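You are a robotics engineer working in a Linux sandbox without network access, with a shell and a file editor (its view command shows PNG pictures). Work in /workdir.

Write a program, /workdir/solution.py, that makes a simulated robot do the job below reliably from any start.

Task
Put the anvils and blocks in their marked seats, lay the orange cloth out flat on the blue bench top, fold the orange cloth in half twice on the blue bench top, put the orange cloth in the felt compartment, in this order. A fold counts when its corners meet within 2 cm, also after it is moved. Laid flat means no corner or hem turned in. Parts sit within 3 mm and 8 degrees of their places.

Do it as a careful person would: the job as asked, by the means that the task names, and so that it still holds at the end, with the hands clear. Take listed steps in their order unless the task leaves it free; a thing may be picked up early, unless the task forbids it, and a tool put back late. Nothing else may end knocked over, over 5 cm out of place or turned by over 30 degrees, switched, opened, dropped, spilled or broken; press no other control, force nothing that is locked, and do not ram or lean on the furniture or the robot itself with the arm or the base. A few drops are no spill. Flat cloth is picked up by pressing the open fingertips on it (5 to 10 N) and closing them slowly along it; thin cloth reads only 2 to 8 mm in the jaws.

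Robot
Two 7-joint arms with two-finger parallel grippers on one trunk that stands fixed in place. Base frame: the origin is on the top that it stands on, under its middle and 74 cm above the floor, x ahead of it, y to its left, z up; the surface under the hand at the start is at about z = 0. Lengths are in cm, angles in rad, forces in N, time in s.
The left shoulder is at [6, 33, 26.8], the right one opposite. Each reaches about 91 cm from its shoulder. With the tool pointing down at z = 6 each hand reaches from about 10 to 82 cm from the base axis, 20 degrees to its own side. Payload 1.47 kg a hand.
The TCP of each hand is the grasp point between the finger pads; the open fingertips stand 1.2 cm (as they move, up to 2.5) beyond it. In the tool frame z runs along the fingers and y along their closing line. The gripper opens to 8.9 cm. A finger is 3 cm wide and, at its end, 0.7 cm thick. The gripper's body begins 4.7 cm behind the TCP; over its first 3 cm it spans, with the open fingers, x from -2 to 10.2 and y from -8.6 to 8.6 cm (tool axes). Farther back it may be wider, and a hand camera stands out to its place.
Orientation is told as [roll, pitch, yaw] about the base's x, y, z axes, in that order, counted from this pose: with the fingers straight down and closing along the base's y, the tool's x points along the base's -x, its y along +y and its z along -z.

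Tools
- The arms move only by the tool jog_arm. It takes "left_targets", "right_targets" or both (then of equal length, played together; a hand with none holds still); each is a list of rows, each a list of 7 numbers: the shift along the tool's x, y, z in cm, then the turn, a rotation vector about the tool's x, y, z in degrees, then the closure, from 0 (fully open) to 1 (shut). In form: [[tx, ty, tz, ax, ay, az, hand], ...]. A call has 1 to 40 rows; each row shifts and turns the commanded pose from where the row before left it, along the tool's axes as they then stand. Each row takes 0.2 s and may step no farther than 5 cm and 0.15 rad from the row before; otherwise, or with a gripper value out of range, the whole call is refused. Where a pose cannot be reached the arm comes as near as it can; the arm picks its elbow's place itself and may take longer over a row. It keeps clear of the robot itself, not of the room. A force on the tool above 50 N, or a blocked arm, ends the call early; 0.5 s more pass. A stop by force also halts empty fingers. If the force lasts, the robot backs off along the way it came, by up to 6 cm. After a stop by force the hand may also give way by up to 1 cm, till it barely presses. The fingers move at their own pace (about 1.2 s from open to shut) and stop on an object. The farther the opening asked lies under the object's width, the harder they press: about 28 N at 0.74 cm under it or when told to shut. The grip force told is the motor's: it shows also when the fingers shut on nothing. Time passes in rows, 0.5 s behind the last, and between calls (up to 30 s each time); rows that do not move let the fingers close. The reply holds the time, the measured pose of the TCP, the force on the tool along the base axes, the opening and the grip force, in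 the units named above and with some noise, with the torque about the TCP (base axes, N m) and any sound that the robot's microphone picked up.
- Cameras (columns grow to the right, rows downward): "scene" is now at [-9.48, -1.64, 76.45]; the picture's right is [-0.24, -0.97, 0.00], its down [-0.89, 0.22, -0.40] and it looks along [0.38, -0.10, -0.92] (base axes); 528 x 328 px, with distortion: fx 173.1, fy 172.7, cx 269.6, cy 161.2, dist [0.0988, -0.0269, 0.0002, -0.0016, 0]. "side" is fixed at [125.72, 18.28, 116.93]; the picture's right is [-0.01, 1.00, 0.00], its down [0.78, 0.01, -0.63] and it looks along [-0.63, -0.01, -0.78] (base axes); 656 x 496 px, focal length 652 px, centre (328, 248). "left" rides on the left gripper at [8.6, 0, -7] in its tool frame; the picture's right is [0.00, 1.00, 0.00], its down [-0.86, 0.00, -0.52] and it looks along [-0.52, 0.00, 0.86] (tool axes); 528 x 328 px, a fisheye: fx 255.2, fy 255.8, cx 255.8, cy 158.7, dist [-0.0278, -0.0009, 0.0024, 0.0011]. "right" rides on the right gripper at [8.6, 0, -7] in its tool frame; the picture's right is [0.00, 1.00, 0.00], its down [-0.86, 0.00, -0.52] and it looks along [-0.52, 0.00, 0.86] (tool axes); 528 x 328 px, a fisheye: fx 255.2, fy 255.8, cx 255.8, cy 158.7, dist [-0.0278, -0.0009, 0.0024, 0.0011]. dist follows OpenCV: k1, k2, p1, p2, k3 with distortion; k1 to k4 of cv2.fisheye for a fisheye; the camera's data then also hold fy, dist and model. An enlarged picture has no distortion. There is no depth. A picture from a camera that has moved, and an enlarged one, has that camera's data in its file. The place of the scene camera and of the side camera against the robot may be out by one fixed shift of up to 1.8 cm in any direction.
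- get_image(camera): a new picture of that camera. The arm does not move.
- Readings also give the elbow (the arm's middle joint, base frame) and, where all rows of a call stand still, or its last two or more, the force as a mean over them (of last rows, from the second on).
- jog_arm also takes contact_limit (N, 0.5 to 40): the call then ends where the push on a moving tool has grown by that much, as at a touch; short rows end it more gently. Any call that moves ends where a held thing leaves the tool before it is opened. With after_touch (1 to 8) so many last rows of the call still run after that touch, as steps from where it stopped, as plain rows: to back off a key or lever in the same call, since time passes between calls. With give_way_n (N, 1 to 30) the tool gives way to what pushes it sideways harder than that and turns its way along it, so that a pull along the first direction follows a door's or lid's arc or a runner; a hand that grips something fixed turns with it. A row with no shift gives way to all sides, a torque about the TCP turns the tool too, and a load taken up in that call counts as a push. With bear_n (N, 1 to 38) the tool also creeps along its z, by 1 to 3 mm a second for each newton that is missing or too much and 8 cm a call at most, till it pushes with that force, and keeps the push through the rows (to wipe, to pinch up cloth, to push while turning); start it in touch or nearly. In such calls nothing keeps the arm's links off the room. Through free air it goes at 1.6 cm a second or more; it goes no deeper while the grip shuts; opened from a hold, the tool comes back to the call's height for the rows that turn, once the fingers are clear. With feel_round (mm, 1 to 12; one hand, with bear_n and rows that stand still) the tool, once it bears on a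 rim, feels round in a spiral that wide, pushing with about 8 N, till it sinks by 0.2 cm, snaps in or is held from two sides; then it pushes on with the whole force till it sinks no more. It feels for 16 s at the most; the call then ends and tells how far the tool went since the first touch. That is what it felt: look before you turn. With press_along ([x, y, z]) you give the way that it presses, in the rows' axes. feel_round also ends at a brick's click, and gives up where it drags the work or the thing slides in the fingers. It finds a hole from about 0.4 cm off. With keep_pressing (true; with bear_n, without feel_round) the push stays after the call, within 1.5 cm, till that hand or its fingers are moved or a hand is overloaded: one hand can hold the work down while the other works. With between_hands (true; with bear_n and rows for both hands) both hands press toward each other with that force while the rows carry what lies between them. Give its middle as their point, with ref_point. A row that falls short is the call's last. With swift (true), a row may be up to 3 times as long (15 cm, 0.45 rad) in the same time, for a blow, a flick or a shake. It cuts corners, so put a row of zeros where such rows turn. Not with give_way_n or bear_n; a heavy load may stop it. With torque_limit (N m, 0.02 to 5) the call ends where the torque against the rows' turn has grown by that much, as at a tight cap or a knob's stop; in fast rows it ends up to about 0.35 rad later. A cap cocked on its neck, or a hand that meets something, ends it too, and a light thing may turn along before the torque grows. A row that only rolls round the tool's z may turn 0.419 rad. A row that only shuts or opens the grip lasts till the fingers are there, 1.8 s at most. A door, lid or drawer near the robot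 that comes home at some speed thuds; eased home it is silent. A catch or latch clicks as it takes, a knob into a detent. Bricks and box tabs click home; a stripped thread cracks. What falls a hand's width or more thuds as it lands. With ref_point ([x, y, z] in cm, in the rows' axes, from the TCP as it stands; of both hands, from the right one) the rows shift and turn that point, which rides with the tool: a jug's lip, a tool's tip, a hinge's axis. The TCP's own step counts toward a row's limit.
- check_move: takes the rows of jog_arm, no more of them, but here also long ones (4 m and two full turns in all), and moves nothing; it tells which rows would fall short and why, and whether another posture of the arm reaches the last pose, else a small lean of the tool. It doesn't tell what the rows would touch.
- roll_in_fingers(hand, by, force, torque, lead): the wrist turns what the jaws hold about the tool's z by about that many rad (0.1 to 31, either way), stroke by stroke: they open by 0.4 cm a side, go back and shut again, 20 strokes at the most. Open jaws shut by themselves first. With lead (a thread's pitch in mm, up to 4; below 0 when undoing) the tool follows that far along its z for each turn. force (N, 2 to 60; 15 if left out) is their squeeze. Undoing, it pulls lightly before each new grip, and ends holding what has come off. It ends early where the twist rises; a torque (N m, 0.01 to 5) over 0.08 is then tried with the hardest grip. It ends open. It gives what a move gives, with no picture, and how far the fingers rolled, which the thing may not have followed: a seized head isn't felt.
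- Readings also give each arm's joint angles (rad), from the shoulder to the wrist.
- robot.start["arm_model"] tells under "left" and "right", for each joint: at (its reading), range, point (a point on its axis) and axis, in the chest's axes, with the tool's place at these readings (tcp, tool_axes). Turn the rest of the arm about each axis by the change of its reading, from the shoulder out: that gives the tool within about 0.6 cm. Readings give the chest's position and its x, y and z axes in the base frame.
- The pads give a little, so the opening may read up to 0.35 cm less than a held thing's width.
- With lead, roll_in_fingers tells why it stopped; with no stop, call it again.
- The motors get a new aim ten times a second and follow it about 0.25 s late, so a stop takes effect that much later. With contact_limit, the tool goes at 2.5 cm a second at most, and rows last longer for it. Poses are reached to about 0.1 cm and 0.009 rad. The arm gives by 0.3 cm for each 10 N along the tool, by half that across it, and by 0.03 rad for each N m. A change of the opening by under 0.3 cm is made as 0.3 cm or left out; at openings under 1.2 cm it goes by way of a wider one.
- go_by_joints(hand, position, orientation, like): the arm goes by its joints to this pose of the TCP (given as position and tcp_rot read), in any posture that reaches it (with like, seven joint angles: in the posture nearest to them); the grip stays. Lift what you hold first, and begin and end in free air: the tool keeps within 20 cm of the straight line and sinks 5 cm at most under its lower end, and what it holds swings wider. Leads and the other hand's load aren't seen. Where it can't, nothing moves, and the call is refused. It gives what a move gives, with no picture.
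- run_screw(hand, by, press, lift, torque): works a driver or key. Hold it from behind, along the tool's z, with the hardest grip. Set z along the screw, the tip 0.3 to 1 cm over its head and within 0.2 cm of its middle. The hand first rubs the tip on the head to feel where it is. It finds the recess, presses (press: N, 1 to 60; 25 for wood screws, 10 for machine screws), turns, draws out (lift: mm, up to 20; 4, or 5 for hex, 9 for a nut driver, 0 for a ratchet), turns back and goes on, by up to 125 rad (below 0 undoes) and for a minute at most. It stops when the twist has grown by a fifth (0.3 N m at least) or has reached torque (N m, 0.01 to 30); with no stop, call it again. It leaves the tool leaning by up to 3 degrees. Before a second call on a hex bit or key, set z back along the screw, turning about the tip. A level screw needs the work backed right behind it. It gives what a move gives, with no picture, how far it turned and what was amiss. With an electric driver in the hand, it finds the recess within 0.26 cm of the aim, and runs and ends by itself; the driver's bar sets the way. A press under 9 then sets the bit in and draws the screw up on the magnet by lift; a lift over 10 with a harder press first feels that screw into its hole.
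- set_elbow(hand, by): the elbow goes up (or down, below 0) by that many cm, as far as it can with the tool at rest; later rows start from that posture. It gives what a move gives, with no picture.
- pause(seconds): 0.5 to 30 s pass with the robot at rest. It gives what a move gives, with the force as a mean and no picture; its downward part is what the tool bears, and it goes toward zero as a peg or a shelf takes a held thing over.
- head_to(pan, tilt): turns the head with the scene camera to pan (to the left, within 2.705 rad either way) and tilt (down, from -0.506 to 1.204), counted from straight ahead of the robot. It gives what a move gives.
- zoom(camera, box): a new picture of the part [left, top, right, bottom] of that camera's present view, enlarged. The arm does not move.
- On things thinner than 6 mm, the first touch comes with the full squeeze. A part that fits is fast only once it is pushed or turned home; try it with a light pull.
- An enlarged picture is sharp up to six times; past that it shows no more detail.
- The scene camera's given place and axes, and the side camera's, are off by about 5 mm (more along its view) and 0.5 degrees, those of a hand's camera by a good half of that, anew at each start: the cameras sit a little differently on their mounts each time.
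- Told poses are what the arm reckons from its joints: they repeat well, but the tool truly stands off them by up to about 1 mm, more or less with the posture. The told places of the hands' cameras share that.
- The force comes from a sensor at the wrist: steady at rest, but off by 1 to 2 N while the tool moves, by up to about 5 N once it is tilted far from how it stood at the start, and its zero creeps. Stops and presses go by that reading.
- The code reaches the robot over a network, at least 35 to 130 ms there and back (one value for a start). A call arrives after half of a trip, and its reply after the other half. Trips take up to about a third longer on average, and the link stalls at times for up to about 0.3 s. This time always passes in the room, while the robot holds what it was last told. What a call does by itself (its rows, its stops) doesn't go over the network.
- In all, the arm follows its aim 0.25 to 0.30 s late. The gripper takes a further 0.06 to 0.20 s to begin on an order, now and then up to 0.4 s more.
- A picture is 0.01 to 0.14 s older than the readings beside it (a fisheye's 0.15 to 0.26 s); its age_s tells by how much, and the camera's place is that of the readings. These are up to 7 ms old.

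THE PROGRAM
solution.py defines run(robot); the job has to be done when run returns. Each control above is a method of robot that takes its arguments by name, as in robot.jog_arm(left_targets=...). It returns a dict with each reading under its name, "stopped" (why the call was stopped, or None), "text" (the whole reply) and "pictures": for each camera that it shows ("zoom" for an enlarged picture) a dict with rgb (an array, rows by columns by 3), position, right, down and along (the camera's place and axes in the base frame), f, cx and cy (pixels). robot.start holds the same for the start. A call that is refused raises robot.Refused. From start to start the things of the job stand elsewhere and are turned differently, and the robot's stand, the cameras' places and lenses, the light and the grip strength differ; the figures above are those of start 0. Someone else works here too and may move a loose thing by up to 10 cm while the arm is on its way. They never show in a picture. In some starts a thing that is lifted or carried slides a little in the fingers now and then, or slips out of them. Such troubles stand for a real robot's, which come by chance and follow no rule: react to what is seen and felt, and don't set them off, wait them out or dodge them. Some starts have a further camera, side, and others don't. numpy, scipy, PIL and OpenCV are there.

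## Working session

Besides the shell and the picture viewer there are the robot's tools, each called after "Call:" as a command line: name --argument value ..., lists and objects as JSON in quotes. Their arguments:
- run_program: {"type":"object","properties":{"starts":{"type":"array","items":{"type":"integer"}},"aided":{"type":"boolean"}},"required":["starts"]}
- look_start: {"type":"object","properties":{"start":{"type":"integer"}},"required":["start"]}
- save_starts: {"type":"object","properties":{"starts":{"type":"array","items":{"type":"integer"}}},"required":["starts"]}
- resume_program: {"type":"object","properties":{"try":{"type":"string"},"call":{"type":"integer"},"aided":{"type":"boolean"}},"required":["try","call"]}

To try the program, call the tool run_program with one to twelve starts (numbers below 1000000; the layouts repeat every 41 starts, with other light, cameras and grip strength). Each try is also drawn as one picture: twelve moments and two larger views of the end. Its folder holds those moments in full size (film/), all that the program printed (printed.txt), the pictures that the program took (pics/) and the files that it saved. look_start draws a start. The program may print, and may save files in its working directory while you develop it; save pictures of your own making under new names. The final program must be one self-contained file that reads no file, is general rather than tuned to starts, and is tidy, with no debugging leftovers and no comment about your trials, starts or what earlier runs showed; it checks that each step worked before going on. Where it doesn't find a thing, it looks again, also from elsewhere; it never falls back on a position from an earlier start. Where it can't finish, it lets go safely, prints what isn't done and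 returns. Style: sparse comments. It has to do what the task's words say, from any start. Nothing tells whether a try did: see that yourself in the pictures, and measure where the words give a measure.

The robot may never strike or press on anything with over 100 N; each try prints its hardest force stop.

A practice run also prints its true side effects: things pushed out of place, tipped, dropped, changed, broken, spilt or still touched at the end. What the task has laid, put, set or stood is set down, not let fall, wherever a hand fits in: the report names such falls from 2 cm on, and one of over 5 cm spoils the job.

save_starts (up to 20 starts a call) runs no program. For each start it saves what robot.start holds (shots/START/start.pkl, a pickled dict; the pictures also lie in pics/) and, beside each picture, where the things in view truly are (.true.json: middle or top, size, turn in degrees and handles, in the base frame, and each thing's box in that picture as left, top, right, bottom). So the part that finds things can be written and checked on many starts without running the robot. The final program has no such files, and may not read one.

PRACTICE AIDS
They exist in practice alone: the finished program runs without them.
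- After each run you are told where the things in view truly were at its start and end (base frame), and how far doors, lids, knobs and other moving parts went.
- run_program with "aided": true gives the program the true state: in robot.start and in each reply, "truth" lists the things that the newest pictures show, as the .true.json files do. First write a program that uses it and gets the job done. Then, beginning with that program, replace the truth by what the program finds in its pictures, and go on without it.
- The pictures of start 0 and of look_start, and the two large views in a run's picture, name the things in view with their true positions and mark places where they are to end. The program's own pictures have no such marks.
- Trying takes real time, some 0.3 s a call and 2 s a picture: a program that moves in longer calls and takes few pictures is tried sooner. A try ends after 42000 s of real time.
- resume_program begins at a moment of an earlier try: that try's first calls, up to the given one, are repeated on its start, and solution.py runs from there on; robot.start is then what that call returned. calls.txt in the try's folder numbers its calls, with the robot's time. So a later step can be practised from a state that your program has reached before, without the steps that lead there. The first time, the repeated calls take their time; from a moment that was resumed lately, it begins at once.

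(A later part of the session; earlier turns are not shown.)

```bash
cd /workdir; cat src/fold.py
```

```text
OVERHANG, BITE, CARRY_PITCH = 2.6, 2.0, 0.65
TRAIN = 24.1
# The lower pad lifts a drooping hem along its arc, or it would fold it under: way outward, height and opening.
SCOOP = [(0.5, -2.2, 4.6), (1.0, -1.6, 4.0), (1.25, -0.9, 3.4), (1.35, -0.3, 2.8), (1.35, 0.1, 2.4),
         *[(1.35, 0.2, width) for width in (2.4, 1.6, 0.8, 0, 0, 0)]]


def layer_corners(view, corner, inward, screens):
    """Where corners of cloth show in a view from in front, the clearest first: two sharp edges run inward round a bright wedge."""
    grid, angles = pixel_grid([220, 220]), np.radians(np.arange(-30, 31, 7.5))
    places = corner + 0.3 * UP + (grid * 0.04 - 3.2) @ [level(heading(inward) + s * np.pi / 4) for s in (-1, 1)]
    red, _, blue = np.moveaxis(sample(blur(view.rgb, 0.9), view.project(places)), -1, 0)
    tone = np.log(red + 40) - 0.3 * np.log(blue + 40)
    slope, legs = np.dstack([cv2.Scharr(tone, -1, *d) / 32 for d in ((1, 0), (0, 1))]), {}
    for order, angle in product((1, -1), angles):
        along, across = level(angle)[:2][::order], level(angle + np.pi / 2)[:2][::order]
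        rise = np.float32(slope @ across)
        edge = rise - 1.5 * np.abs(slope @ along) - np.max([sample(rise, grid + across * s) for s in (-2.5, 2.5)], 0).clip(0)
        edge = cv2.dilate(np.float32(np.clip(edge / 0.025, 0, 1)), np.ones((2, 2)))
        ahead, behind = (np.mean([sample(edge, grid + along * s) for s in steps], 0) for steps in (range(2, 9), range(-9, -3)))
        legs[order, angle] = ahead - 0.3 * behind
    score = blur(np.max([np.minimum(legs[1, a], legs[-1, b]) for a, b in product(angles, repeat=2) if -0.7 < a + b < 0.45], 0), 1)
    on_cloth = np.roll(red - blue, (-4, -4), (0, 1)) > 0.3 * np.percentile(red - blue, 90)
    peaks = (score == ndimage.maximum_filter(score, 13)) & (score > 0.55) & on_cloth
    found = places[peaks][np.argsort(-score[peaks])]
    return found[in_sight(view, found, 12) & ~hidden(screens, view.pose.p, found, -0.15)]


def clasp_pose(tips, outward, pitch, width=0.0):
    """The right hand pitched over to take a hem between its jaws; tips is the end of the lower pad."""
    axes = tool_axes(heading(outward) - np.pi / 2, -outward * pitch)
    return tips_at(tips + axes[:, 1] * np.sign(axes[2, 1]) * width / 2, axes, width)


class Flip(Hold):
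    """The end of the once folded cloth: the left hand pinches it beside the spine, the right clasps its open corner.

    The last entry of a station tells how far that end is turned over.
    """

    TURNED = 9.4

    def __init__(self, rig, corner, inset, gape):
        super().__init__(rig, {"left": (corner([inset, BITE, 0]), corner.R[:, 0])}, [1], gape)
        self.hands, self.inset, self.station[4] = list(HANDS), inset, 0

    def widen(self, by):
        super().widen(by)
        self.inset -= by

    def tools(self, station):
        tips, along, roll = station[:3], level(station[3]), np.pi * station[4] / self.TURNED
        lean = lean_to_reach(self.rig.shoulder["left"], tips) - along * 0.45 * np.sin(roll)
        apart, slant = self.inset - BITE - 0.3 - 0.6 * np.sin(roll), np.pi / 4 - roll / 2
        return {"left": tips_at(tips, tool_axes(station[3] - np.pi / 2 - roll, lean)),
                "right": tips_at(tips - along * apart, tool_axes(station[3] + np.pi - slant, level(station[3] + slant) * CARRY_PITCH))}

    def over(self, far, way):
        """Stations by how far the fingers are short of the far corner's hem, their height and the share of the turn."""
        return [np.array([*far([self.inset - 0.5, -short, z]), heading(far.R[:, 0]), self.TURNED * share]) for short, z, share in way]


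class Folding(Spreading):
    """Spreads the cloth, folds it twice and lays it on the felt.

    For a fold the cloth is hung up by one end, its free half is laid down backward, and the held end is brought forward onto it.
    """

    def side_pinch(self, outline, side, offset):
        """A pinch across one side of the outline, offset along it from its middle."""
        outward, middle = outline.facing(*side), outline.at(side).mean(0)
        axes = np.array([np.cross(UP, outward), outward])
        hem = np.polyfit(*axes @ (outline.stretch(*side)[10:-10] - middle).T, 1)
        return middle + [offset, np.polyval(hem, offset) - GAPE - ON_HEM] @ axes, outward

    def turning_point(self, hold, hem, outward):
        return hold.at(hem - outward * (TRAIN - hold.depth), 12, outward)

    def first_holds(self, outline):
        outward, hem = -self.across, self.place(-1, -5)
        side = max(outline.sides, key=lambda side: outline.facing(*side) @ self.way(-80))
        half = min(outline.length(*side) + 0.4, CLOTH_SIDE) / 2 - FINGER_IN
        hold = Hold(self.rig, {h: self.side_pinch(outline, side, SIDE[h] * half) for h in HANDS}, (1, 1), GAPE)
        hold.neat, drop, turning_point = True, CLOTH_SIDE - hold.depth, self.turning_point(hold, hem, outward)
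        yield self.over_brink(hold, outward, drop, [turning_point])
        hold.descent = [hold.at(hem - outward * 9, 12, outward), turning_point]
        yield hold.hang(hold.at(hem + outward * 9, drop + 3.2, outward))

    def free_corner(self, hand, guess, outward, sideways, bluntest):
        """Where a corner of the cloth's free end lies, or None if it is cut off or its layers have come apart."""
        view, axes = self.rig.close_up(hand, guess, 7), np.array([outward, sideways])
        points = view.on_level(np.argwhere(cloth_mask(view, self.site))[::3, ::-1], 0.2)
        points = points[~hidden(self.obstacles + view.fingers, view.pose.p, points, 0.3)] - guess
        points = points[(np.abs(points) < 6).all(1)] @ axes.T
        if len(points) < 200:
            return None
        a, b = points.T
        aside = np.percentile(b[a > np.percentile(a, 99.9) - 3.5], 99.8)
        corner = np.array([np.percentile(a[b > aside - 3.5], 99.8), aside])
        cut = corner.sum() - np.percentile(a + b, 99.98)
        split = norm(points[(a + 0.4 * b).argmax()] - points[(0.4 * a + b).argmax()])
        debug("corner", dict(keep=1, view=view, case=self.site.case), hand, self.site.case.inv()(guess + corner @ axes), *corner, cut, split, cloth_truth(self))
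        return guess + corner @ axes if cut < bluntest and split < 2.0 and norm(corner) < 4 else None

    def free_end(self, hold, bluntest):
        """The left and the right corner that lie before the hands, or None if they are not lying straight."""
        outward, corners = level(hold.station[3]), []
        for h in HANDS:
            sideways = np.cross(UP, outward) * hold.side * SIDE[h]
            guess = at_height(hold.mouth(h, hold.station), 0) + outward * (TRAIN - hold.depth) + sideways * FINGER_IN
            corners.append(self.free_corner(h if h in hold.pinching else "left", guess, outward, sideways, bluntest))
            if corners[-1] is None:
                return None
        hem, axis = corners[0] - corners[1], unit(at_height(np.mean(corners, 0) - hold.station[:3], 0))
        debug("square", norm(hem) - hold.span - 2 * FINGER_IN, hem @ axis)
        return corners if abs(norm(hem) - hold.span - 2 * FINGER_IN) < 2 and abs(hem @ axis) < 1.7 else None

    def lay_back(self, hold, bluntest):
        """Hang the cloth up and lay its free half down; gives that half's corners."""
        self.trail, self.held = None, []
        for way_up in (hold.rise, hold.rise[-2:], hold.rise[-2:]):
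            self.carry(hold, way_up)
            self.tighten(hold)
            self.carry(hold, hold.descent, 3, rest=3)
            corners = self.free_end(hold, bluntest)
            if corners:
                return corners
            debug("ACT", "re")
        self.follow(hold, glide([hold.station, hold.at(hold.station[:3] - 6 * level(hold.station[3]), 1.5)]))
        raise Trouble("the cloth's free end would not lie straight")

    def bring_over(self, hold, hem, outward, ground):
        """Carry the held end forward until it is at hem, and pin it there."""
        short = hold.depth - 1.3
        self.carry(hold, [hold.at(hem - outward * (short + by), z, outward) for by, z in ((6.5, 10.5), (1.5, 4.5), (0, 2.1))], 2.2)
        self.trail, self.last_seen, hold.ground = outward, hem - outward * CLOTH_SIDE / 4, ground
        self.land(hold)

    def corners_apart(self, stacks):
        """The hands that see corners which do not meet; a stack is its place, its number of corners, its diagonal and the view's heading."""
        rig, apart = self.rig, []
        goals = {h: camera_pose(place, 18, heading(self.way(sight)), 0.75) for h, (place, _, _, sight) in stacks.items()}
        rig.move({h: rig.route(h, goal, 8) for h, goal in goals.items()}, FULL_OPEN, step=4.8, swing=0.14, rest=2)
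        for h, (place, count, diagonal, _) in stacks.items():
            view = rig.close_up(h, place + self.way(diagonal), 4.5)
            corners = layer_corners(view, place, self.way(diagonal), self.obstacles)[:count]
            spread = norm(corners[:, None] - corners).max() if len(corners) else np.inf
            debug("front", dict(keep=1, view=view, case=self.site.case, corner=place, inward=self.way(diagonal)), h, len(corners), "SPREAD", float(spread), fold_error(15 if max(s[1] for s in stacks.values()) > 2 else 31), cloth_truth(self))
            if spread > 1.93:
                apart.append(h)
        return apart

    def inspect(self, stacks):
        """Make sure that the corners meet, if need be after pressing them flat."""
        apart = self.corners_apart(stacks)
        if len(stacks) == 2 and apart:
            self.look_from_above(self.last_seen, 20)
        for hand in apart:
            place, count, diagonal, _ = stacks[hand]
            self.pat(hand, place + self.way(diagonal) + UP * count * LAYER, -self.way(diagonal), 2.5)
            if len(apart) == 2:
                self.look_from_above(self.last_seen, 20)
        if apart and self.corners_apart(stacks):
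            raise Trouble("the cloth's corners do not meet")

    def checked(self, outline, length):
        debug("FOLDED", fold_error(length))
        if not (outline.is_rectangle(length, CLOTH_SIDE / 2, 2.2) and 0.935 < outline.share * 2 * CLOTH_SIDE / length < 1.11):
            raise Trouble("the cloth's layers do not lie evenly")
        return outline

    def first_fold(self, hold):
        """Hang the cloth up by one hem, lay its free half down backward and bring the hem forward onto it."""
        debug("ACT", "f1")
        self.pinch(hold, 0.8)
        left, right = self.lay_back(hold, 1.4)
        line, hem = unit(left - right), (left + right) / 2
        self.bring_over(hold, hem + line * (0.05 + 0.4 * (hold.station[:3] - hem) @ line), np.cross(line, UP), 0)
        self.unpinch(hold, hold.gape + 0.2)
        self.inspect({"left": (left, 2, 135, 135), "right": (right, 2, 45, 45)})
        return self.checked(self.look(20, 0.3), CLOTH_SIDE)

    def slide(self, spot, layers, facing, shift, spin=0.0, lift=True):
        """Press the open fingertips on the folded cloth and move it over the bench as one piece."""
        rig = self.rig
        self.press_on(Hold(rig, {"left": (at_height(spot, (layers + 1) * LAYER / 2), facing)}, [-1], 7.0, sweep=0), 7.0)
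        start, shares = rig.pose("left"), np.linspace(0, 1, int(max(norm(shift) / 1.5, abs(spin) / 0.13)) + 5)
        rig.move({"left": [Pose(start.p + at_height(shift * s, -0.15), turn(UP * spin * s) @ start.R) for s in shares]}, swing=0.149, rest=1)
        debug("slid", rig.force("left"))
        if lift:
            rig.stroke({"left": np.outer([0.5, 1.5, 4], UP)}, [7.0] * 3)

    def corner_of(self, outline, way):
        """The corner from which one side runs about along way and the other to the left of that, and the first side's length."""
        end, edge = (max(outline.sides, key=lambda side: outline.facing(*side) @ -w) for w in (way, np.cross(UP, way)))
        way = -unit(np.cross(outline.facing(*edge), UP) * outline.length(*edge) + outline.facing(*end) * outline.length(*end))
        corner = Pose(outline.at(end[1]), turn(UP * heading(way)))
        points = corner.inv()(outline.points)
        least = points[norm(points) < 3.5].min(0)
        return Pose(corner(least), corner.R), points[points[:, 1] < 5, 0].max() - least[0]

    def line_up(self, outline, layers, way, press):
        """Slide the folded cloth until its open corner lies at the bench's edge; gives that corner and the cloth's width."""
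        length, spot, facing = 2 * CLOTH_SIDE / layers, -9, self.way(8)
        for _ in range(4):
            corner, width = self.corner_of(outline, way)
            goal = Pose(self.place(spot, self.brink + 1.2), turn(UP * heading(facing)))
            spin = wrap(heading(facing) - heading(corner.R[:, 0]))
            if abs(spin) < 0.09 and norm(goal.p - corner.p) < 2.2:
                return corner, width
            self.slide(corner(press), layers, self.way(175 - np.degrees(max(spin, 0))), goal(press) - corner(press), spin)
            self.last_seen, way = (goal @ corner.inv())(outline.middle), level(heading(facing) - 0.3 * spin)
            outline = self.checked(self.look(8 + 0.4 * length), length)
            self.brink = self.find_brink(outline.view, spot)
        raise Trouble("the cloth would not slide to the bench's edge")

    def clasp(self, outline, layers, way, press):
        """Slide the open corner off the bench's edge into the right hand's waiting jaws, which take it along its diagonal."""
        rig, length = self.rig, 2 * CLOTH_SIDE / layers
        for thinnest in (layers / 2 + 0.4, 1.4, 1.4):
            corner, width = self.line_up(outline, layers, way, press)
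            inward, back, tips = corner.R[:, 1], -corner.R @ level(np.pi / 4), corner([OVERHANG, OVERHANG, 0])
            shift = inward * ((self.place(0, self.brink - 0.7) - tips - 1.55 * np.cross(back, UP)) @ self.across) / (inward @ self.across)
            debug("edge", self.brink, self.site.case.inv()(corner.p), np.degrees(heading(corner.R[:, 0]) - heading(self.along)), width, norm(shift))
            waiting = clasp_pose(tips + shift - 2.5 * UP, back, 1.3, 4.6)
            beside = waiting.shifted(-2.5 * self.across)
            if not (rig.move({"right": rig.route("right", beside.shifted(9 * UP), 14) + [beside.shifted(4.5 * UP)]}, 4.6, rest=1)
                    and rig.move({"right": [beside, waiting]}, step=0.5, contact_limit=12, rest=2)):
                raise Trouble("the right hand did not get to the bench's edge")
            debug("waiting", rig.force("right"), rig.state["right_joint angles"], rig.pose("right").p - waiting.p)
            fingers = inward if layers == 2 else self.way(170)
            self.slide(corner(press), layers, fingers, shift, lift=False)
            debug("hand", dict(keep=1, view=rig.close_up("right", tips + shift, 5), case=self.site.case), cloth_truth(self))
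            scoop = [clasp_pose(tips + shift + back * by + UP * z, back, 1.3, w).p - waiting.p for by, z, w in SCOOP]
            rig.stroke({"right": scoop}, [w for *_, w in SCOOP])
            debug("clasped", rig.width("right"), rig.force("right"))
            debug("hand", dict(keep=1, view=rig.close_up("right", tips + shift, 4), case=self.site.case), cloth_truth(self))
            if thinnest < rig.width("right") / LAYER < 2.3 * layers:
                return corner.shifted(shift), width
            rig.move({"right": waiting}, 4.6, rest=4)
            rig.stroke({"left": [*np.linspace(0, -shift, 7), *(np.outer([0.5, 1.5, 4], UP) - shift)]}, [7.0] * 10)
            outline, way = self.checked(self.look(8 + 0.4 * length), length), corner.R[:, 0]
        raise Trouble("the right hand did not catch the cloth's corner")

    def unclasp(self, outward):
        way = (0, 0.3), (0, 0.6), (0, 0.7), (0.5, 0.7), (1.5, 0.8), (2.5, 1.1), (3.3, 1.8), (3.8, 3), (3.9, 6)
        self.rig.stroke({"right": [outward * by + UP * z for by, z in way]}, [2.0] * len(way))

    def take_end(self, outline):
        """Turn the strip to lie across the bench and take hold of its end; gives the hold and the far open corner."""
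        rig = self.rig
        corner, width = self.clasp(outline, 2, self.across, [8.5, 14.5, 0])
        inward = corner.R @ level(np.pi / 4)
        rig.move({"right": clasp_pose(corner([BITE + 0.45, BITE + 0.45, 1.4]), -inward, CARRY_PITCH)})
        rig.stroke(dict.fromkeys(HANDS, np.outer(np.linspace(0, 10.5, 12), inward)), dict(left=[7.0] * 12, right=[0] * 12))
        rig.stroke({"left": np.outer([0.5, 1.5, 4], UP)}, [7.0] * 3)
        corner, along, forward = corner.shifted(10.5 * inward), corner.R[:, 0], corner.R[:, 1]
        debug("peek", self, corner([8, 15, 0]), self.site.case.inv()(corner.p))
        self.last_seen = corner([8, 15, 0])
        for inset, gape in ((4.7, 3.8), (5.0, 4.1), (4.4, 3.7)):
            above = Flip(rig, corner, width - inset, gape).jaws("left", 7).shifted(9 * UP)
            rig.move({"left": rig.route("left", above, 9)}, 7, step=4.8, swing=0.14, rest=3)
            spine = self.free_corner("left", corner([width, 0, 0]), -forward, along, 2.2)
            corner = corner if spine is None else Pose(spine - width * along, corner.R)
            hold = Flip(rig, corner, width - inset, gape)
            try:
                self.pinch(hold, 0.9)
                debug("hand", dict(keep=1, view=rig.close_up("left", hold.station[:3], 5)))
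                return hold, corner.shifted(CLOTH_SIDE * forward)
            except Trouble as trouble:
                print(trouble)
                debug("hand", dict(keep=1, view=rig.close_up("left", hold.station[:3], 5)))
        raise Trouble("the left hand did not catch the first fold")

    def stroke_out(self, hold):
        """While the right hand pins the turned end, the left lets go and strokes it flat toward the spine."""
        rig, along = self.rig, level(hold.station[3])
        tool, mouth = rig.pose("left"), at_height(hold.station[:3], 0)
        way = [(0, 1.0, 0), (0, 0.8, 1.2), (-0.2, 0.8, 2.2), (-0.4, 0.8, 3), (-0.5, 0.6, 3), (-0.5, 0.4, 3), (-0.5, 0.2, 3),
               *[(by, 0.2, 3) for by in (-0.5, *np.linspace(-0.5, 2.6, 8), 2.6)]]
        left = [tips_at(mouth + along * (by + w / 2) + UP * z, tool_axes(tool_yaw(tool.R)), w).p - tool.p for by, z, w in way]
        rig.stroke(dict(left=left, right=np.outer(np.minimum(np.arange(len(way)) / 5, 1), -0.88 * UP)),
                   dict(left=[w for *_, w in way], right=[0] * len(way)))

    def second_fold(self, outline):
        """Turn one end over onto the other like a page, aiming anew at the far corner on the way."""
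        debug("ACT", "f2")
        rig, (hold, far) = self.rig, self.take_end(outline)
        along, forward = far.R[:, 0], far.R[:, 1]
        for hand, way in (("left", [(29, 2.5, 0.06), (26.4, 6.5, 0.25), (21.2, 12, 0.4), (16, 13.5, 0.5)]),
                          ("right", [(10.5, 11, 0.66), (6.8, 8, 0.8)]), ("right", [(3.8, 5, 0.92)])):
            self.carry(hold, hold.over(far, way), 1.5, rest=2)
            seen = self.free_corner(hand, far([2 * (hand == "left"), 0, 0]), forward, -along, 2.2)
            far = far if seen is None else Pose(seen, far.R)
        self.carry(hold, hold.over(far, [(1.9, 3.4, 1), (1.55, 1.4, 1)]), 1.5, rest=2)
        debug("hand", dict(keep=1, view=rig.close_up("left", hold.station[:3], 7)))
        self.stroke_out(hold)
        debug("peek", self, far([8, -8, 0]), rig.force("left"), rig.force("right"))
        rig.stroke({"right": [0.3 * UP, 0.65 * UP]}, [0, 0])
        self.unclasp(unit(forward - along))
        debug("joints", rig.state["right_joint angles"], self.site.case.inv()(rig.state["right_elbow"]), rig.state["left_joint angles"])
        rig.stroke({"left": np.outer([0.5, 2, 5], UP)}, [3] * 3)
        debug("peek", self, far([8, -8, 0]))
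        self.last_seen = far([8, -8, 0])
        self.pat("right", far.p + self.way(-35) + 4 * LAYER * UP, -self.way(-35), 2.5)
        self.inspect({"right": (far.p, 4, -35, -15)})
        return self.checked(self.look(14, 0.3), CLOTH_SIDE / 2)

    def dangles(self):
        """Whether a corner that the jaws have missed trails on the felt before the hanging packet."""
        spots = self.site.case(FELT + (pixel_grid([15, 15]) * 0.5 - [1, 4]) @ np.eye(2, 3))
        view = self.rig.close_up("left", self.site.case(FELT), 12)
        share = sample(np.float32(cloth_mask(view, self.site)), view.project(spots)).mean()
        debug("dangle", dict(keep=1, view=view, case=self.site.case), float(share), cloth_truth(self))
        return share > 0.06

    def stow(self, outline):
        """Take the packet by its four corners, so that they stay together, and lay it on the felt."""
        debug("ACT", "st")
        rig, felt, outward = self.rig, self.site.case(FELT), self.way(-45)
        frame, _ = self.clasp(outline, 4, -self.across, [7.9, 8.5, 0])
        corner, back, drop = frame.p, -frame.R @ level(np.pi / 4), 18
        rig.stroke({"left": np.outer([0.5, 1.5, 4], UP)}, [7.0] * 3)
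        rig.move({"left": rig.route("left", camera_pose(felt, 52, heading(self.way(205)), 0.85))})
        up = [clasp_pose(corner - back * by + UP * z, back, pitch) for by, z, pitch in ((5, 5, 1.0), (10, 14, 0.6))]
        up.append(clasp_pose(self.place(-9, -13) + UP * (drop + 9), self.way(255), 0.45))
        over, down = ([clasp_pose(felt + outward * by + UP * z, outward, 0.45) for by, z in way] for way in
                      (((-4, drop + 7), (-10, drop + 4), (-10.5, drop + 1.5)), ((-6, drop - 1.6), (2, 9), (6.1, 3.4), (7.5, 1.6))))
        self.trail, missed = None, False
        for way, step, rest in ((up, 2.5, 0), (over, 2, 3), (down, 1.5, 1)):
            arrived = rig.move({"right": way}, step=step, rest=rest)
            self.last_seen = rig.pose("right").p
            debug("peek", self, rig.pose("right").p, rig.width("right"), rig.force("right"))
            if not (arrived and self.holds("right")):
                if self.holds("right") and self.last_seen[2] > 9:
                    rig.move({"right": rig.route("right", clasp_pose(self.place(-8, -5) + 2 * UP, back, 0.45), self.last_seen[2])}, step=2.5)
                raise Trouble("the cloth did not get to the felt")
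            missed |= way is over and self.dangles()
        self.unclasp(outward)
        debug("peek", self, felt + 8 * outward)
        if missed:
            raise Trouble("one of the cloth's corners was not in the jaws")
        self.pat("right", felt + 10.4 * outward + 4 * LAYER * UP, outward, 1.5)
        self.inspect({"right": (felt + 10.5 * outward, 4, 135, 135)})
        self.last_seen = felt
        outline = self.checked(self.look(14, FELT[2] + 0.3), CLOTH_SIDE / 2)
        debug("STOWED", np.abs(self.site.case.inv()(outline.points) - FELT).max(0), fold_error(15))
        if np.any(np.abs(self.site.case.inv()(outline.points) - FELT)[:, :2] > FELT_HALF + 0.3):
            raise Trouble("the cloth is not inside the felt compartment")

    def run(self):
        while True:
            self.steps_done = 0
            hold = self.spread(lambda outline: self.first_feasible(self.first_holds(outline)))
            try:
                self.steps_done = 1
                packet = self.second_fold(self.first_fold(hold))
                self.steps_done = 2
                return self.stow(packet)
            except (Trouble, self.rig.robot.Refused) as trouble:
                self.recover(trouble)
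```

```bash
cd /workdir; cat src/cloth.py
```

```text
CLOTH_SIDE, LAYER = 31.2, 0.11
GAPE, FINGER_IN, ON_HEM = 4.1, 1.7, 1.1
PATIENCE = 1500


def cloth_mask(view, site):
    """The cloth's pixels; against the wood of the case only its full colour tells it apart."""
    tones, pixels = colours(view.rgb), pixel_grid(view.size)[::2, ::2]
    ground = view.on_level(pixels, 0)
    felt = np.all([np.abs(site.case.inv()(view.on_level(pixels, z)) - FELT)[..., :2] < FELT_HALF - 0.3 for z in (FELT[2], CASE_TOP)], (0, 3))
    wood, near = (mask.repeat(2, 0).repeat(2, 1) for mask in
                  (hidden(CASE.placed(site.case), view.pose.p, ground, 0.8) & ~felt, site.bench.depth(ground) > -60))
    plain = is_orange(view.rgb) & near & ~wood
    hue, saturation, value = np.median(tones[:, plain], 1) if plain.sum() > 3000 else (27, 0.72, 0.9)
    full = (np.abs(tones[0] - hue) < 5) & (tones[1] > 0.86 * saturation) & (tones[2] > 0.6 * value) & near
    return ndimage.binary_opening(plain | ndimage.binary_opening(full, np.ones((7, 7))), iterations=2)


class Outline:
    """The cloth's outline on the bench, anticlockwise in even steps; its marks are where it bends."""

    STEP = 0.25

    def __init__(self, view, pixels, z):
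        points = view.on_level(pixels, z) * [1, 1, 0]
        if cv2.contourArea(np.float32(points[:, :2]), True) < 0:
            points = points[::-1]
        points = ndimage.gaussian_filter1d(points, 1.5, 0, mode="wrap")
        way = np.cumsum(norm(points - np.roll(points, 1, 0)))
        steps = np.arange(0, way[-1], self.STEP)
        self.points = np.array([np.interp(steps, way, c, period=way[-1]) for c in points.T]).T
        self.view, self.z = view, z
        self.share, self.middle = area(self.points) / CLOTH_SIDE ** 2, (self.points.min(0) + self.points.max(0)) / 2
        ahead, behind = np.roll(self.points, -8, 0) - self.points, self.points - np.roll(self.points, 8, 0)
        bend = wrap(heading(ahead.T) - heading(behind.T))
        self.marks = np.flatnonzero((bend == ndimage.maximum_filter1d(bend, 21, mode="wrap")) & (bend > 0.3))
        self.corners = max(combinations(self.marks, 4), key=lambda four: area(self.at(four)), default=(0, 1, 2, 3))
        self.sides = list(zip(self.corners, np.roll(self.corners, -1)))

    def at(self, marks):
        return self.points[np.asarray(marks) % len(self.points)]

    def depth(self, point):
        return cv2.pointPolygonTest(np.float32(self.points[:, :2]), (float(point[0]), float(point[1])), True)

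    def edges(self, mark, near=3, far=20):
        """The directions in which the outline leaves a mark, ahead and behind."""
        return unit(self.at([mark + far, mark - far]) - self.at([mark + near, mark - near]))

    def angle(self, mark, near=3, far=20):
        ahead, behind = self.edges(mark, near, far)
        return (heading(behind) - heading(ahead)) % (2 * np.pi)

    def shading(self, mark):
        """How unevenly the cloth is lit just inside a mark."""
        patch = self.at(mark) + (pixel_grid([30, 30]) * 0.1 + 0.6) @ self.edges(mark, 1, 14) + UP * self.z
        tone = np.log(blur(sample(self.view.rgb, self.view.project(patch)).mean(-1), 1.5) + 5)
        return np.hypot(*np.gradient(tone, 0.1)).mean()

    def neatness(self, mark):
        """The log odds that a mark is one of the cloth's own corners, lying flat."""
        bluntness = max(self.angle(mark, 0, 5) - 1.85, 0)
        return 1.8 - 3.8 * bluntness - 2 * abs(self.angle(mark, 2, 12) - np.pi / 2) - 4 * self.shading(mark)

    def length(self, first, last):
        return norm(self.at(last) - self.at(first))

    def facing(self, first, last):
        return unit(np.cross(self.at(last) - self.at(first), UP))

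    def stretch(self, first, last):
        return self.at(first + np.arange((last - first) % len(self.points) + 1))

    def waviness(self, first, last):
        return np.abs((self.stretch(first, last) - self.at(first)) @ self.facing(first, last)).max()

    def is_rectangle(self, long, short, tolerance):
        lengths = sorted(self.length(*side) for side in self.sides)
        return (np.abs(np.subtract(lengths, [short, short, long, long])).max() < tolerance
                and max(self.waviness(*side) for side in self.sides) < tolerance)

    def faulty_corners(self, bluntest):
        """Those corners of the best fitting square that the cloth does not fill, each with its diagonal and what is cut off."""
        yaw = np.angle(sum(np.exp(4j * heading(self.facing(*side))) for side in self.sides)) / 4
        ways, points, faults = np.array([level(yaw + k * np.pi / 2) for k in range(4)]), self.points - self.middle, []
        for pair in zip(ways, np.roll(ways, 1, 0)):
            corner, diagonal = np.percentile(points @ np.transpose(pair), 86, 0) @ pair, unit(sum(pair))
            mark = (points @ diagonal).argmax()
            cut = (corner - points[mark]) @ diagonal
            if cut > 1.4 or self.angle(mark, 0, 8) > bluntest:
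                faults.append((self.middle + corner, diagonal, cut))
        return faults

    def is_flat(self, bluntest):
        return self.share > 0.95 and self.is_rectangle(CLOTH_SIDE - 0.4, CLOTH_SIDE - 0.4, 1.4) and not self.faulty_corners(bluntest)


def upright_reach(height):
    return np.sqrt(62.5 ** 2 - height ** 2) + 7.4


def lean_to_reach(shoulder, tips, stretch=0.0):
    """How far, and which way, the fingers must lean outward to get to a place."""
    out = at_height(tips - shoulder, 0)
    return unit(out) * max(norm(out) - upright_reach(tips[2]) - stretch, 0) / 26


def hands_apart(tools, shoulders):
    balls, radii = np.array([[0, 0, -11], [0, 0, -22], [8, 0, -10]]), np.array([5.5, 5.0, 2.9])
    gaps = norm(tools["left"](balls)[:, None] - tools["right"](balls)) - radii - radii[:, None]
    forearms = [norm((np.linspace(tools[h].p, shoulders[h], 30) - tools[OTHER[h]](balls[1]))[:, :2]).min() for h in HANDS]
    return gaps.min() > 0.5 and min(forearms) > 10.5


def glide(waypoints, pace=3.4):
    """Stations along the waypoints, smoothed over the time of one swing of the hanging cloth."""
    way = np.r_[0, np.cumsum(norm(np.diff(waypoints, axis=0) * [1, 1, 1, 28, 3]) + 1e-6)]
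    steps = np.clip(np.arange(-2, way[-1] // pace + 5) * way[-1] / (way[-1] // pace + 1), 0, way[-1])
    return np.array([np.convolve(np.interp(steps, way, c), np.ones(4) / 4, "valid") for c in np.transpose(waypoints)]).T


class Hold:
    """One pinch, or two side by side, that move as one.

    A pinch is given by its mouth, where the inner finger stands, and the way from there to the outer finger.
    A station is the mouths' middle, the heading of that way, and how much each hand is still turned to its own.
    """

    def __init__(self, rig, pinches, cameras, gape, sweep=1):
        self.rig, self.hands, self.gape, self.sweep = rig, list(pinches), gape, sweep
        self.depth, self.pinching = gape + ON_HEM, self.hands
        middle, outward = np.mean(list(pinches.values()), 0)
        half = pinches[self.hands[0]][0] - middle
        line = half if len(pinches) == 2 else np.cross(UP, outward)
        self.side = np.sign(np.cross(outward, line)[2])
        self.span, self.ground = 2 * norm(half), middle[2]
        self.station = np.array([*middle, heading(line) - self.side * np.pi / 2, 1])
        self.yaws = {h: -camera * self.side * np.pi / 2 for h, camera in zip(pinches, cameras)}
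        self.skews = {h: wrap(heading(way) - self.station[3]) for h, (_, way) in pinches.items()}
        self.rise, self.descent, self.idle, self.neat, self.trusts, self.cant = [], [], {}, False, {}, 0.0

    def widen(self, by):
        self.gape, self.depth = self.gape + by, self.depth + by
        self.station[:3] -= by * level(self.station[3])

    def at(self, point, z, outward=None):
        spin = 0 if outward is None else wrap(heading(outward) - self.station[3])
        return np.array([*at_height(point, z), self.station[3] + spin, 0])

    def mouth(self, hand, station):
        return station[:3] + level(station[3] + self.side * np.pi / 2) * SIDE[hand] * self.span / 2

    def tools(self, station):
        tools = {}
        for h in self.hands:
            tips, yaw = self.mouth(h, station), station[3] + station[4] * self.skews[h] + self.yaws[h]
            tools[h] = tips_at(tips, tool_axes(yaw, lean_to_reach(self.rig.shoulder[h], tips)))
        return tools

    def jaws(self, hand, width):
        """The tool at the present station with both fingertips down; for reach it may only lean sideways."""
        facing = self.station[3] + self.station[4] * self.skews[hand]
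        mouth, outward, sideways = self.mouth(hand, self.station), level(facing), level(facing + np.pi / 2)
        need = max((lean_to_reach(self.rig.shoulder[hand], mouth + outward * by, 0.7) for by in (0, self.sweep * self.gape / 2)), key=norm)
        roll = np.clip(need @ need / (need @ sideways + 1e-9), -0.6, 0.6)
        tips = mouth + outward * self.sweep * width / 2 + UP * 1.4 * abs(roll)
        return tips_at(tips, tool_axes(facing + self.yaws[hand], sideways * roll + outward * self.cant), width)

    def hang(self, top):
        shares = [[0, 0, 0.1, 0, 0], [0.1, 0.1, 0.35, 0.1, 0.3], [0.75, 0.75, 1, 0.9, 1], [1] * 5]
        self.rise = list(self.station + (top - self.station) * shares)
        return self

    def lay(self, end, forward, drop, travel):
        """Plan to hang the cloth up, drop long, and to draw it out over travel to the end."""
        steep = min(drop - 6, travel - 11)
        self.descent = [self.at(end - forward * left, z, forward) for left, z in ((steep + 4, steep + 3), (3, 3), (0, 2.5))]
        return self.hang(self.at(end - forward * travel, drop + 4.5, forward))

    def feasible(self, obstacles):
        rig, stations = self.rig, glide([self.station, *self.rise, *self.descent], 6)
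        path = [{h: self.jaws(h, self.gape) for h in self.hands}] + [self.tools(s) for s in stations]
        for h, tool in path[0].items():
            twists = np.unwrap([rig.wrist_turn(h, tools[h]) for tools in path])
            leans = [norm(tool_lean(tools[h].R)) for tools in path]
            nearest = min(norm((tools[h].p - rig.shoulder[h])[:2]) for tools in path)
            if np.abs(twists).max() > (2.8 if self.span > 16 else 3.45 if self.span else 2.97) or leans[0] > 0.36 or max(leans) > 0.7 or nearest < 25.5:
                debug("no", h, np.abs(twists).max(), leans[0], max(leans), nearest)
                return False
            if gap(obstacles, tool(gripper_points(self.gape)) + UP * 0.8) < 0.5:
                debug("no", h, "gap")
                return False
        return len(self.hands) == 1 or all(hands_apart(tools, rig.shoulder) for tools in path)


class ClothWork:
    """Looking at the cloth, pinching it, carrying it and setting it down."""

    def __init__(self, site):
        self.site, self.rig = site, site.rig
        self.along, self.across = site.case.R[:, 0], site.case.R[:, 1]
        self.obstacles = CASE.placed(site.case) + ROBOT_FEET
        shoulder = site.case.inv()(self.rig.shoulder["right"])
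        self.middle = site.case([max(shoulder[0] + 55.5, 17) + CLOTH_SIDE / 2, shoulder[1] + 7, 0])
        self.last_seen, self.missed = self.place(6, -5), []
        self.brink = self.find_brink(self.look_from_above(self.place(0, -20), 20), -5)
        debug("brink", self.brink, site.case.inv()(self.middle))

    def place(self, along, across):
        return self.middle + along * self.along + across * self.across

    def way(self, degrees):
        return level(heading(self.along) + np.radians(degrees))

    def look_from_above(self, middle, radius):
        rig, height = self.rig, min(1.6 * radius + 6, 45)
        out = at_height(middle + (0.3 * height - 6.5) * self.across - rig.shoulder["left"], 0)
        over = at_height(rig.shoulder["left"] + unit(out) * np.clip(norm(out), 22, upright_reach(height)), height)
        aside = self.site.case([-8 if norm(middle - self.site.case.p) < 16 else 4, -19, 21])
        goals = {"left": Pose(over, tool_axes(heading(-self.across))), "right": Pose(aside, tool_axes(heading(self.way(225))))}
        if not rig.move({h: rig.route(h, goal, 10) for h, goal in goals.items()}, FULL_OPEN, step=4.8, swing=0.14, rest=2):
            for hand in HANDS[::-1]:
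                rig.travel(hand, goals[hand])
        for hand, swivel in zip(HANDS, (1.5, 0.4)):
            if abs(rig.state[hand + "_joint angles"][2]) > swivel:
                rig.repose(hand, goals[hand])
        return rig.close_up("left", at_height(middle, 0), radius)

    def find_brink(self, view, spot):
        """How far across the bench its free edge lies: at the first marked change of colour, going outward."""
        offsets = np.arange(-17, -40, -0.05)
        strip = self.place(spot + np.arange(-7, 12, 0.5)[:, None], offsets[:, None, None])
        pixels = view.project(strip)
        clear = view.inside(pixels) & (sample(blur(cloth_mask(view, self.site), 2), pixels) < 0.01)
        clear &= ~hidden(view.fingers, view.pose.p, strip, 0.4)
        tones = np.log(sample(blur(view.rgb, 1), pixels) + 10)
        steps = np.where(clear[4:] & clear[:-4], norm(tones[4:] - tones[:-4]), 0)
        steps = np.percentile(ndimage.gaussian_filter1d(steps, 3, 0), 60, 1)
        marked = (steps == ndimage.maximum_filter1d(steps, 21)) & (steps > np.clip(0.3 * steps.max(), 0.035, 0.055))
        if not marked.any():
            raise Trouble("the bench's edge was not found")
        debug("steps", steps[marked].round(3), np.median(steps))
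        return offsets[marked.argmax() + 2]

    def look(self, radius=25, z=0.2, wary=False):
        """The cloth's whole outline, looked for first where it was left."""
        spots, partial = [self.last_seen, self.place(12, -8), self.site.case(FELT), self.place(5, 18), self.place(28, 5)], None
        for attempt in range(10):
            if not spots:
                break
            view = self.look_from_above(spots.pop(0), radius)
            snagged = [h for h in HANDS if wary and self.cloth_at_fingers(h) > (0.25 if attempt < 2 else 0.07)]
            if snagged:
                self.shed(snagged[0])
                spots.insert(0, self.last_seen)
                continue
            found = blobs(cloth_mask(view, self.site))
            outline = found and Outline(view, found[0], z)
            if outline and outline.share > 0.04:
                debug("look", dict(keep=1, view=view, outline=outline.points, case=self.site.case, z=z), outline.share * 973.44, np.array([(outline.length(*s), outline.waviness(*s), outline.angle(s[0], 0, 8)) for s in outline.sides]).T.round(1).tolist(), cloth_truth(self))
                self.last_seen, partial = outline.middle, outline
                if in_sight(view, outline.points + UP * z, 4).mean() > 0.995:
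                    return outline
                spots.insert(0, outline.middle)
            radius = 29
        if wary and partial:
            return partial
        raise Trouble("the cloth was not found")

    def misses(self, place, within):
        return sum(norm((place - mouth)[:2]) < within for mouth in self.missed)

    def first_feasible(self, holds):
        for hold in holds:
            if max(self.misses(hold.mouth(h, hold.station), 1.2) for h in hold.hands) < 2 and hold.feasible(self.obstacles):
                return hold

    def touch_down(self, hold, width, routes):
        """Follow the routes down until the fingertips just bear."""
        rig = self.rig
        hold.idle = {h: rig.force(h)[2] for h in routes}
        if not rig.move(routes, width, step=4.8, swing=0.14, rest=2):
            raise Trouble("the fingers did not get down to the bench")
        for _ in range(3):
            light = [h for h in routes if rig.force(h)[2] - hold.idle[h] < 1]
            if light:
                rig.stroke({h: [UP * -0.18] * 3 for h in light}, [width] * 3)
        debug("down", {h: (rig.force(h), np.array(rig.state[h + "_wrist_torque"]) @ rig.pose(h).R) for h in routes}, list(hold.idle.values()))

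    def press_on(self, hold, width, run_up=0.0):
        """Set the fingertips on the cloth; gliding in over a run-up lays a curled edge down outward."""
        slope = (3, 1), (1.6, 1), (0.9, 0.95), (0.6, 0.7), (0.45, 0.35), (0.3, 0.05), (-0.06, 0)
        ways = {h: [hold.jaws(h, width).shifted(UP * z - share * run_up * level(hold.station[3])) for z, share in slope] for h in hold.pinching}
        self.touch_down(hold, width, {h: self.rig.route(h, way[0], 11) + way[1:] for h, way in ways.items()})

    def pat(self, hand, spot, outward, run_up):
        """Press a raised corner flat with the shut fingers."""
        rig = self.rig
        holds = [Hold(rig, {hand: (spot, outward)}, [camera], 0) for camera in (1, -1)]
        hold = self.first_feasible(sorted(holds, key=lambda h: abs(rig.wrist_turn(hand, h.jaws(hand, 0)) - rig.last_joint(hand))))
        if hold:
            debug("ACT", "i", self.site.case.inv()(spot))
            self.press_on(hold, 0, run_up)
            self.knead(hold, [0] * 10, 5, {hand: np.outer([0] * 7 + [0.6, 2, 5], UP)})

    def knead(self, hold, widths, force, shifts=None):
        """Work the jaws under a steady push while each inner fingertip keeps its place, but for the shifts."""
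        rig, ways = self.rig, {}
        for h in hold.pinching:
            start = hold.jaws(h, rig.opening[h]).p + UP * 0.05 * (force + hold.idle[h] - rig.force(h)[2])
            ways[h] = np.array([hold.jaws(h, width).p - start for width in widths]) + (shifts[h] if shifts else 0)
        rig.stroke(ways, list(widths))

    def pinch(self, hold, thickest=2.0):
        """Press the open fingertips on the cloth and close them along it, so that it rises between them in a ridge.

        A ridge that stands across the jaws is let out and made again, of another size.
        """
        rig, hands, missed = self.rig, hold.pinching, self.missed
        mouths = {h: hold.mouth(h, hold.station) for h in hands}
        self.missed = missed + list(mouths.values())
        for wider in (0.6, -1.0, None):
            self.press_on(hold, hold.gape, 1.3 * hold.neat)
            self.knead(hold, np.r_[np.linspace(hold.gape, 0, int(2 * hold.gape) + 1), 0, 0], 9)
            debug("closed", hold.gape, [(rig.width(h), float(rig.force(h)[2])) for h in hands])
            if max(map(rig.width, hands)) < thickest or not wider:
                break
            self.unpinch(hold, hold.gape)
            hold.widen(wider)
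        rig.stroke(dict.fromkeys(hands, np.outer([0.4, 1.0, 1.7], UP)), [0] * 3)
        hold.station[2] += 1.2
        debug("pinched", [rig.width(h) for h in hands], [round(float(norm(tool_lean(rig.pose(h).R))), 2) for h in hands])
        empty = [mouths[h] for h in hands if rig.width(h) < 1.1 * LAYER]
        self.missed = empty and missed + empty
        if empty:
            self.land(hold, 0)
            self.unpinch(hold, hold.gape)
            raise Trouble("the fingers did not catch the cloth")

    def unpinch(self, hold, width):
        """Open under a push, which draws the pinched ridge flat again."""
        lifts = np.outer([0] * 9 + [0.6, 2, 4], UP)
        self.knead(hold, np.r_[0, np.linspace(1.2, width, 6), [width] * 5], 8, dict.fromkeys(hold.pinching, lifts))

    def holds(self, hand):
        return self.rig.opening[hand] == 0 and self.rig.width(hand) > 0.6 * LAYER

    def follow(self, hold, stations, **options):
        path = [hold.tools(s) for s in stations]
        arrived = self.rig.move({h: [tools[h] for tools in path] for h in hold.hands}, step=4.9, swing=0.145, **options)
        hold.station = stations[-1 if arrived else np.argmin([norm(tools["left"].p - self.rig.pose("left").p) for tools in path])]
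        return arrived

    def carry(self, hold, waypoints, pace=3.4, **options):
        if not self.follow(hold, glide([hold.station, *waypoints], pace), **options) or not all(map(self.holds, hold.hands)):
            debug("lost", hold.station, [self.rig.width(h) for h in hold.hands])
            self.put_down(hold)
            raise Trouble("the cloth did not stay in the fingers")
        debug("peek", self, hold.station[:3], [self.rig.width(h) for h in hold.hands])

    def put_down(self, hold):
        """Lower what is still held onto the free part of the bench."""
        if any(map(self.holds, hold.hands)):
            spot, height = hold.station[:3], hold.station[2]
            if height > 13 or any(gap(self.obstacles, tool(gripper_points(6))) < 1 for tool in hold.tools(hold.at(spot, 1.5)).values()):
                spot = self.place(0, 10)
            self.follow(hold, glide([hold.station, hold.at(spot, min(height, 12)), hold.at(spot, 1.5)]))
        self.last_seen = hold.station[:3]

    def land(self, hold, back=0.6):
        """Set the pinches down a little backward, so that the edge before them lies outward, and harder on the inner fingers."""
        hold.cant = 0.008
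        way = UP * (hold.station[2] - hold.ground) + back * level(hold.station[3])
        hold.station = hold.station - np.r_[way, 0, 0]
        self.touch_down(hold, 0, {h: [hold.jaws(h, 0).shifted(way * s - UP * 0.03) for s in (0.75, 0.45, 0.2, 0)] for h in hold.pinching})

    def cloth_at_fingers(self, hand):
        """How much cloth shows just below a finger of the raised, open hand."""
        view, tool = self.rig.picture(hand), self.rig.pose(hand)
        below = view.project(tool([[0, side * FULL_OPEN / 2, 4] for side in (1, -1)]))
        mask = cloth_mask(view, self.site)
        share = max(mask[norm(pixel_grid(view.size) - pixel) < 22].mean() for pixel in below)
        debug("snag", hand, share)
        return share

    def shed(self, hand):
        """Free an open hand of the cloth that clings to it: draw the cloth out, pin it with the other hand and lift."""
        debug("ACT", "shed")
        rig, other, forward = self.rig, OTHER[hand], SIDE[hand] * self.across
        low = {h: Pose(self.place(-3, 2.5 + 6.2 * SIDE[h]) + 3.8 * UP, tool_axes(heading(-SIDE[h] * self.across))) for h in HANDS}
        rig.park(other)
        rig.move({hand: rig.route(hand, low[hand].shifted(22 * (UP - forward)), 32) + [low[hand]]}, 3, step=3)
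        rig.travel(other, low[other].shifted(UP), 4)
        rig.move({other: low[other].shifted(-2 * UP)}, step=0.5, contact_limit=12)
        debug("peek", self, low[hand].p, rig.force(other))
        rig.move({hand: low[hand].shifted(16 * UP + 6 * forward)}, step=1.5)
        debug("peek", self, low[hand].p, rig.force(other))
        rig.move({other: low[other].shifted(8 * UP)})
        self.last_seen = self.place(-3, 2.5)

    def let_go(self):
        """Open the shut hands and draw them back; one that is pitched over rises as its lower finger comes down."""
        widths, back = np.array([1.5, 3, 4.5, 6, 6, 6, 6, 6]), np.array([0, 0, 0, 0, 0, 0, 1, 3])
        axes = {h: self.rig.pose(h).R for h in HANDS if self.rig.opening[h] == 0}
        if axes:
            self.rig.stroke({h: np.outer(widths * (0.02 + abs(R[2, 1]) / 2), UP) - np.outer(back, R[:, 2]) for h, R in axes.items()}, list(widths))
```

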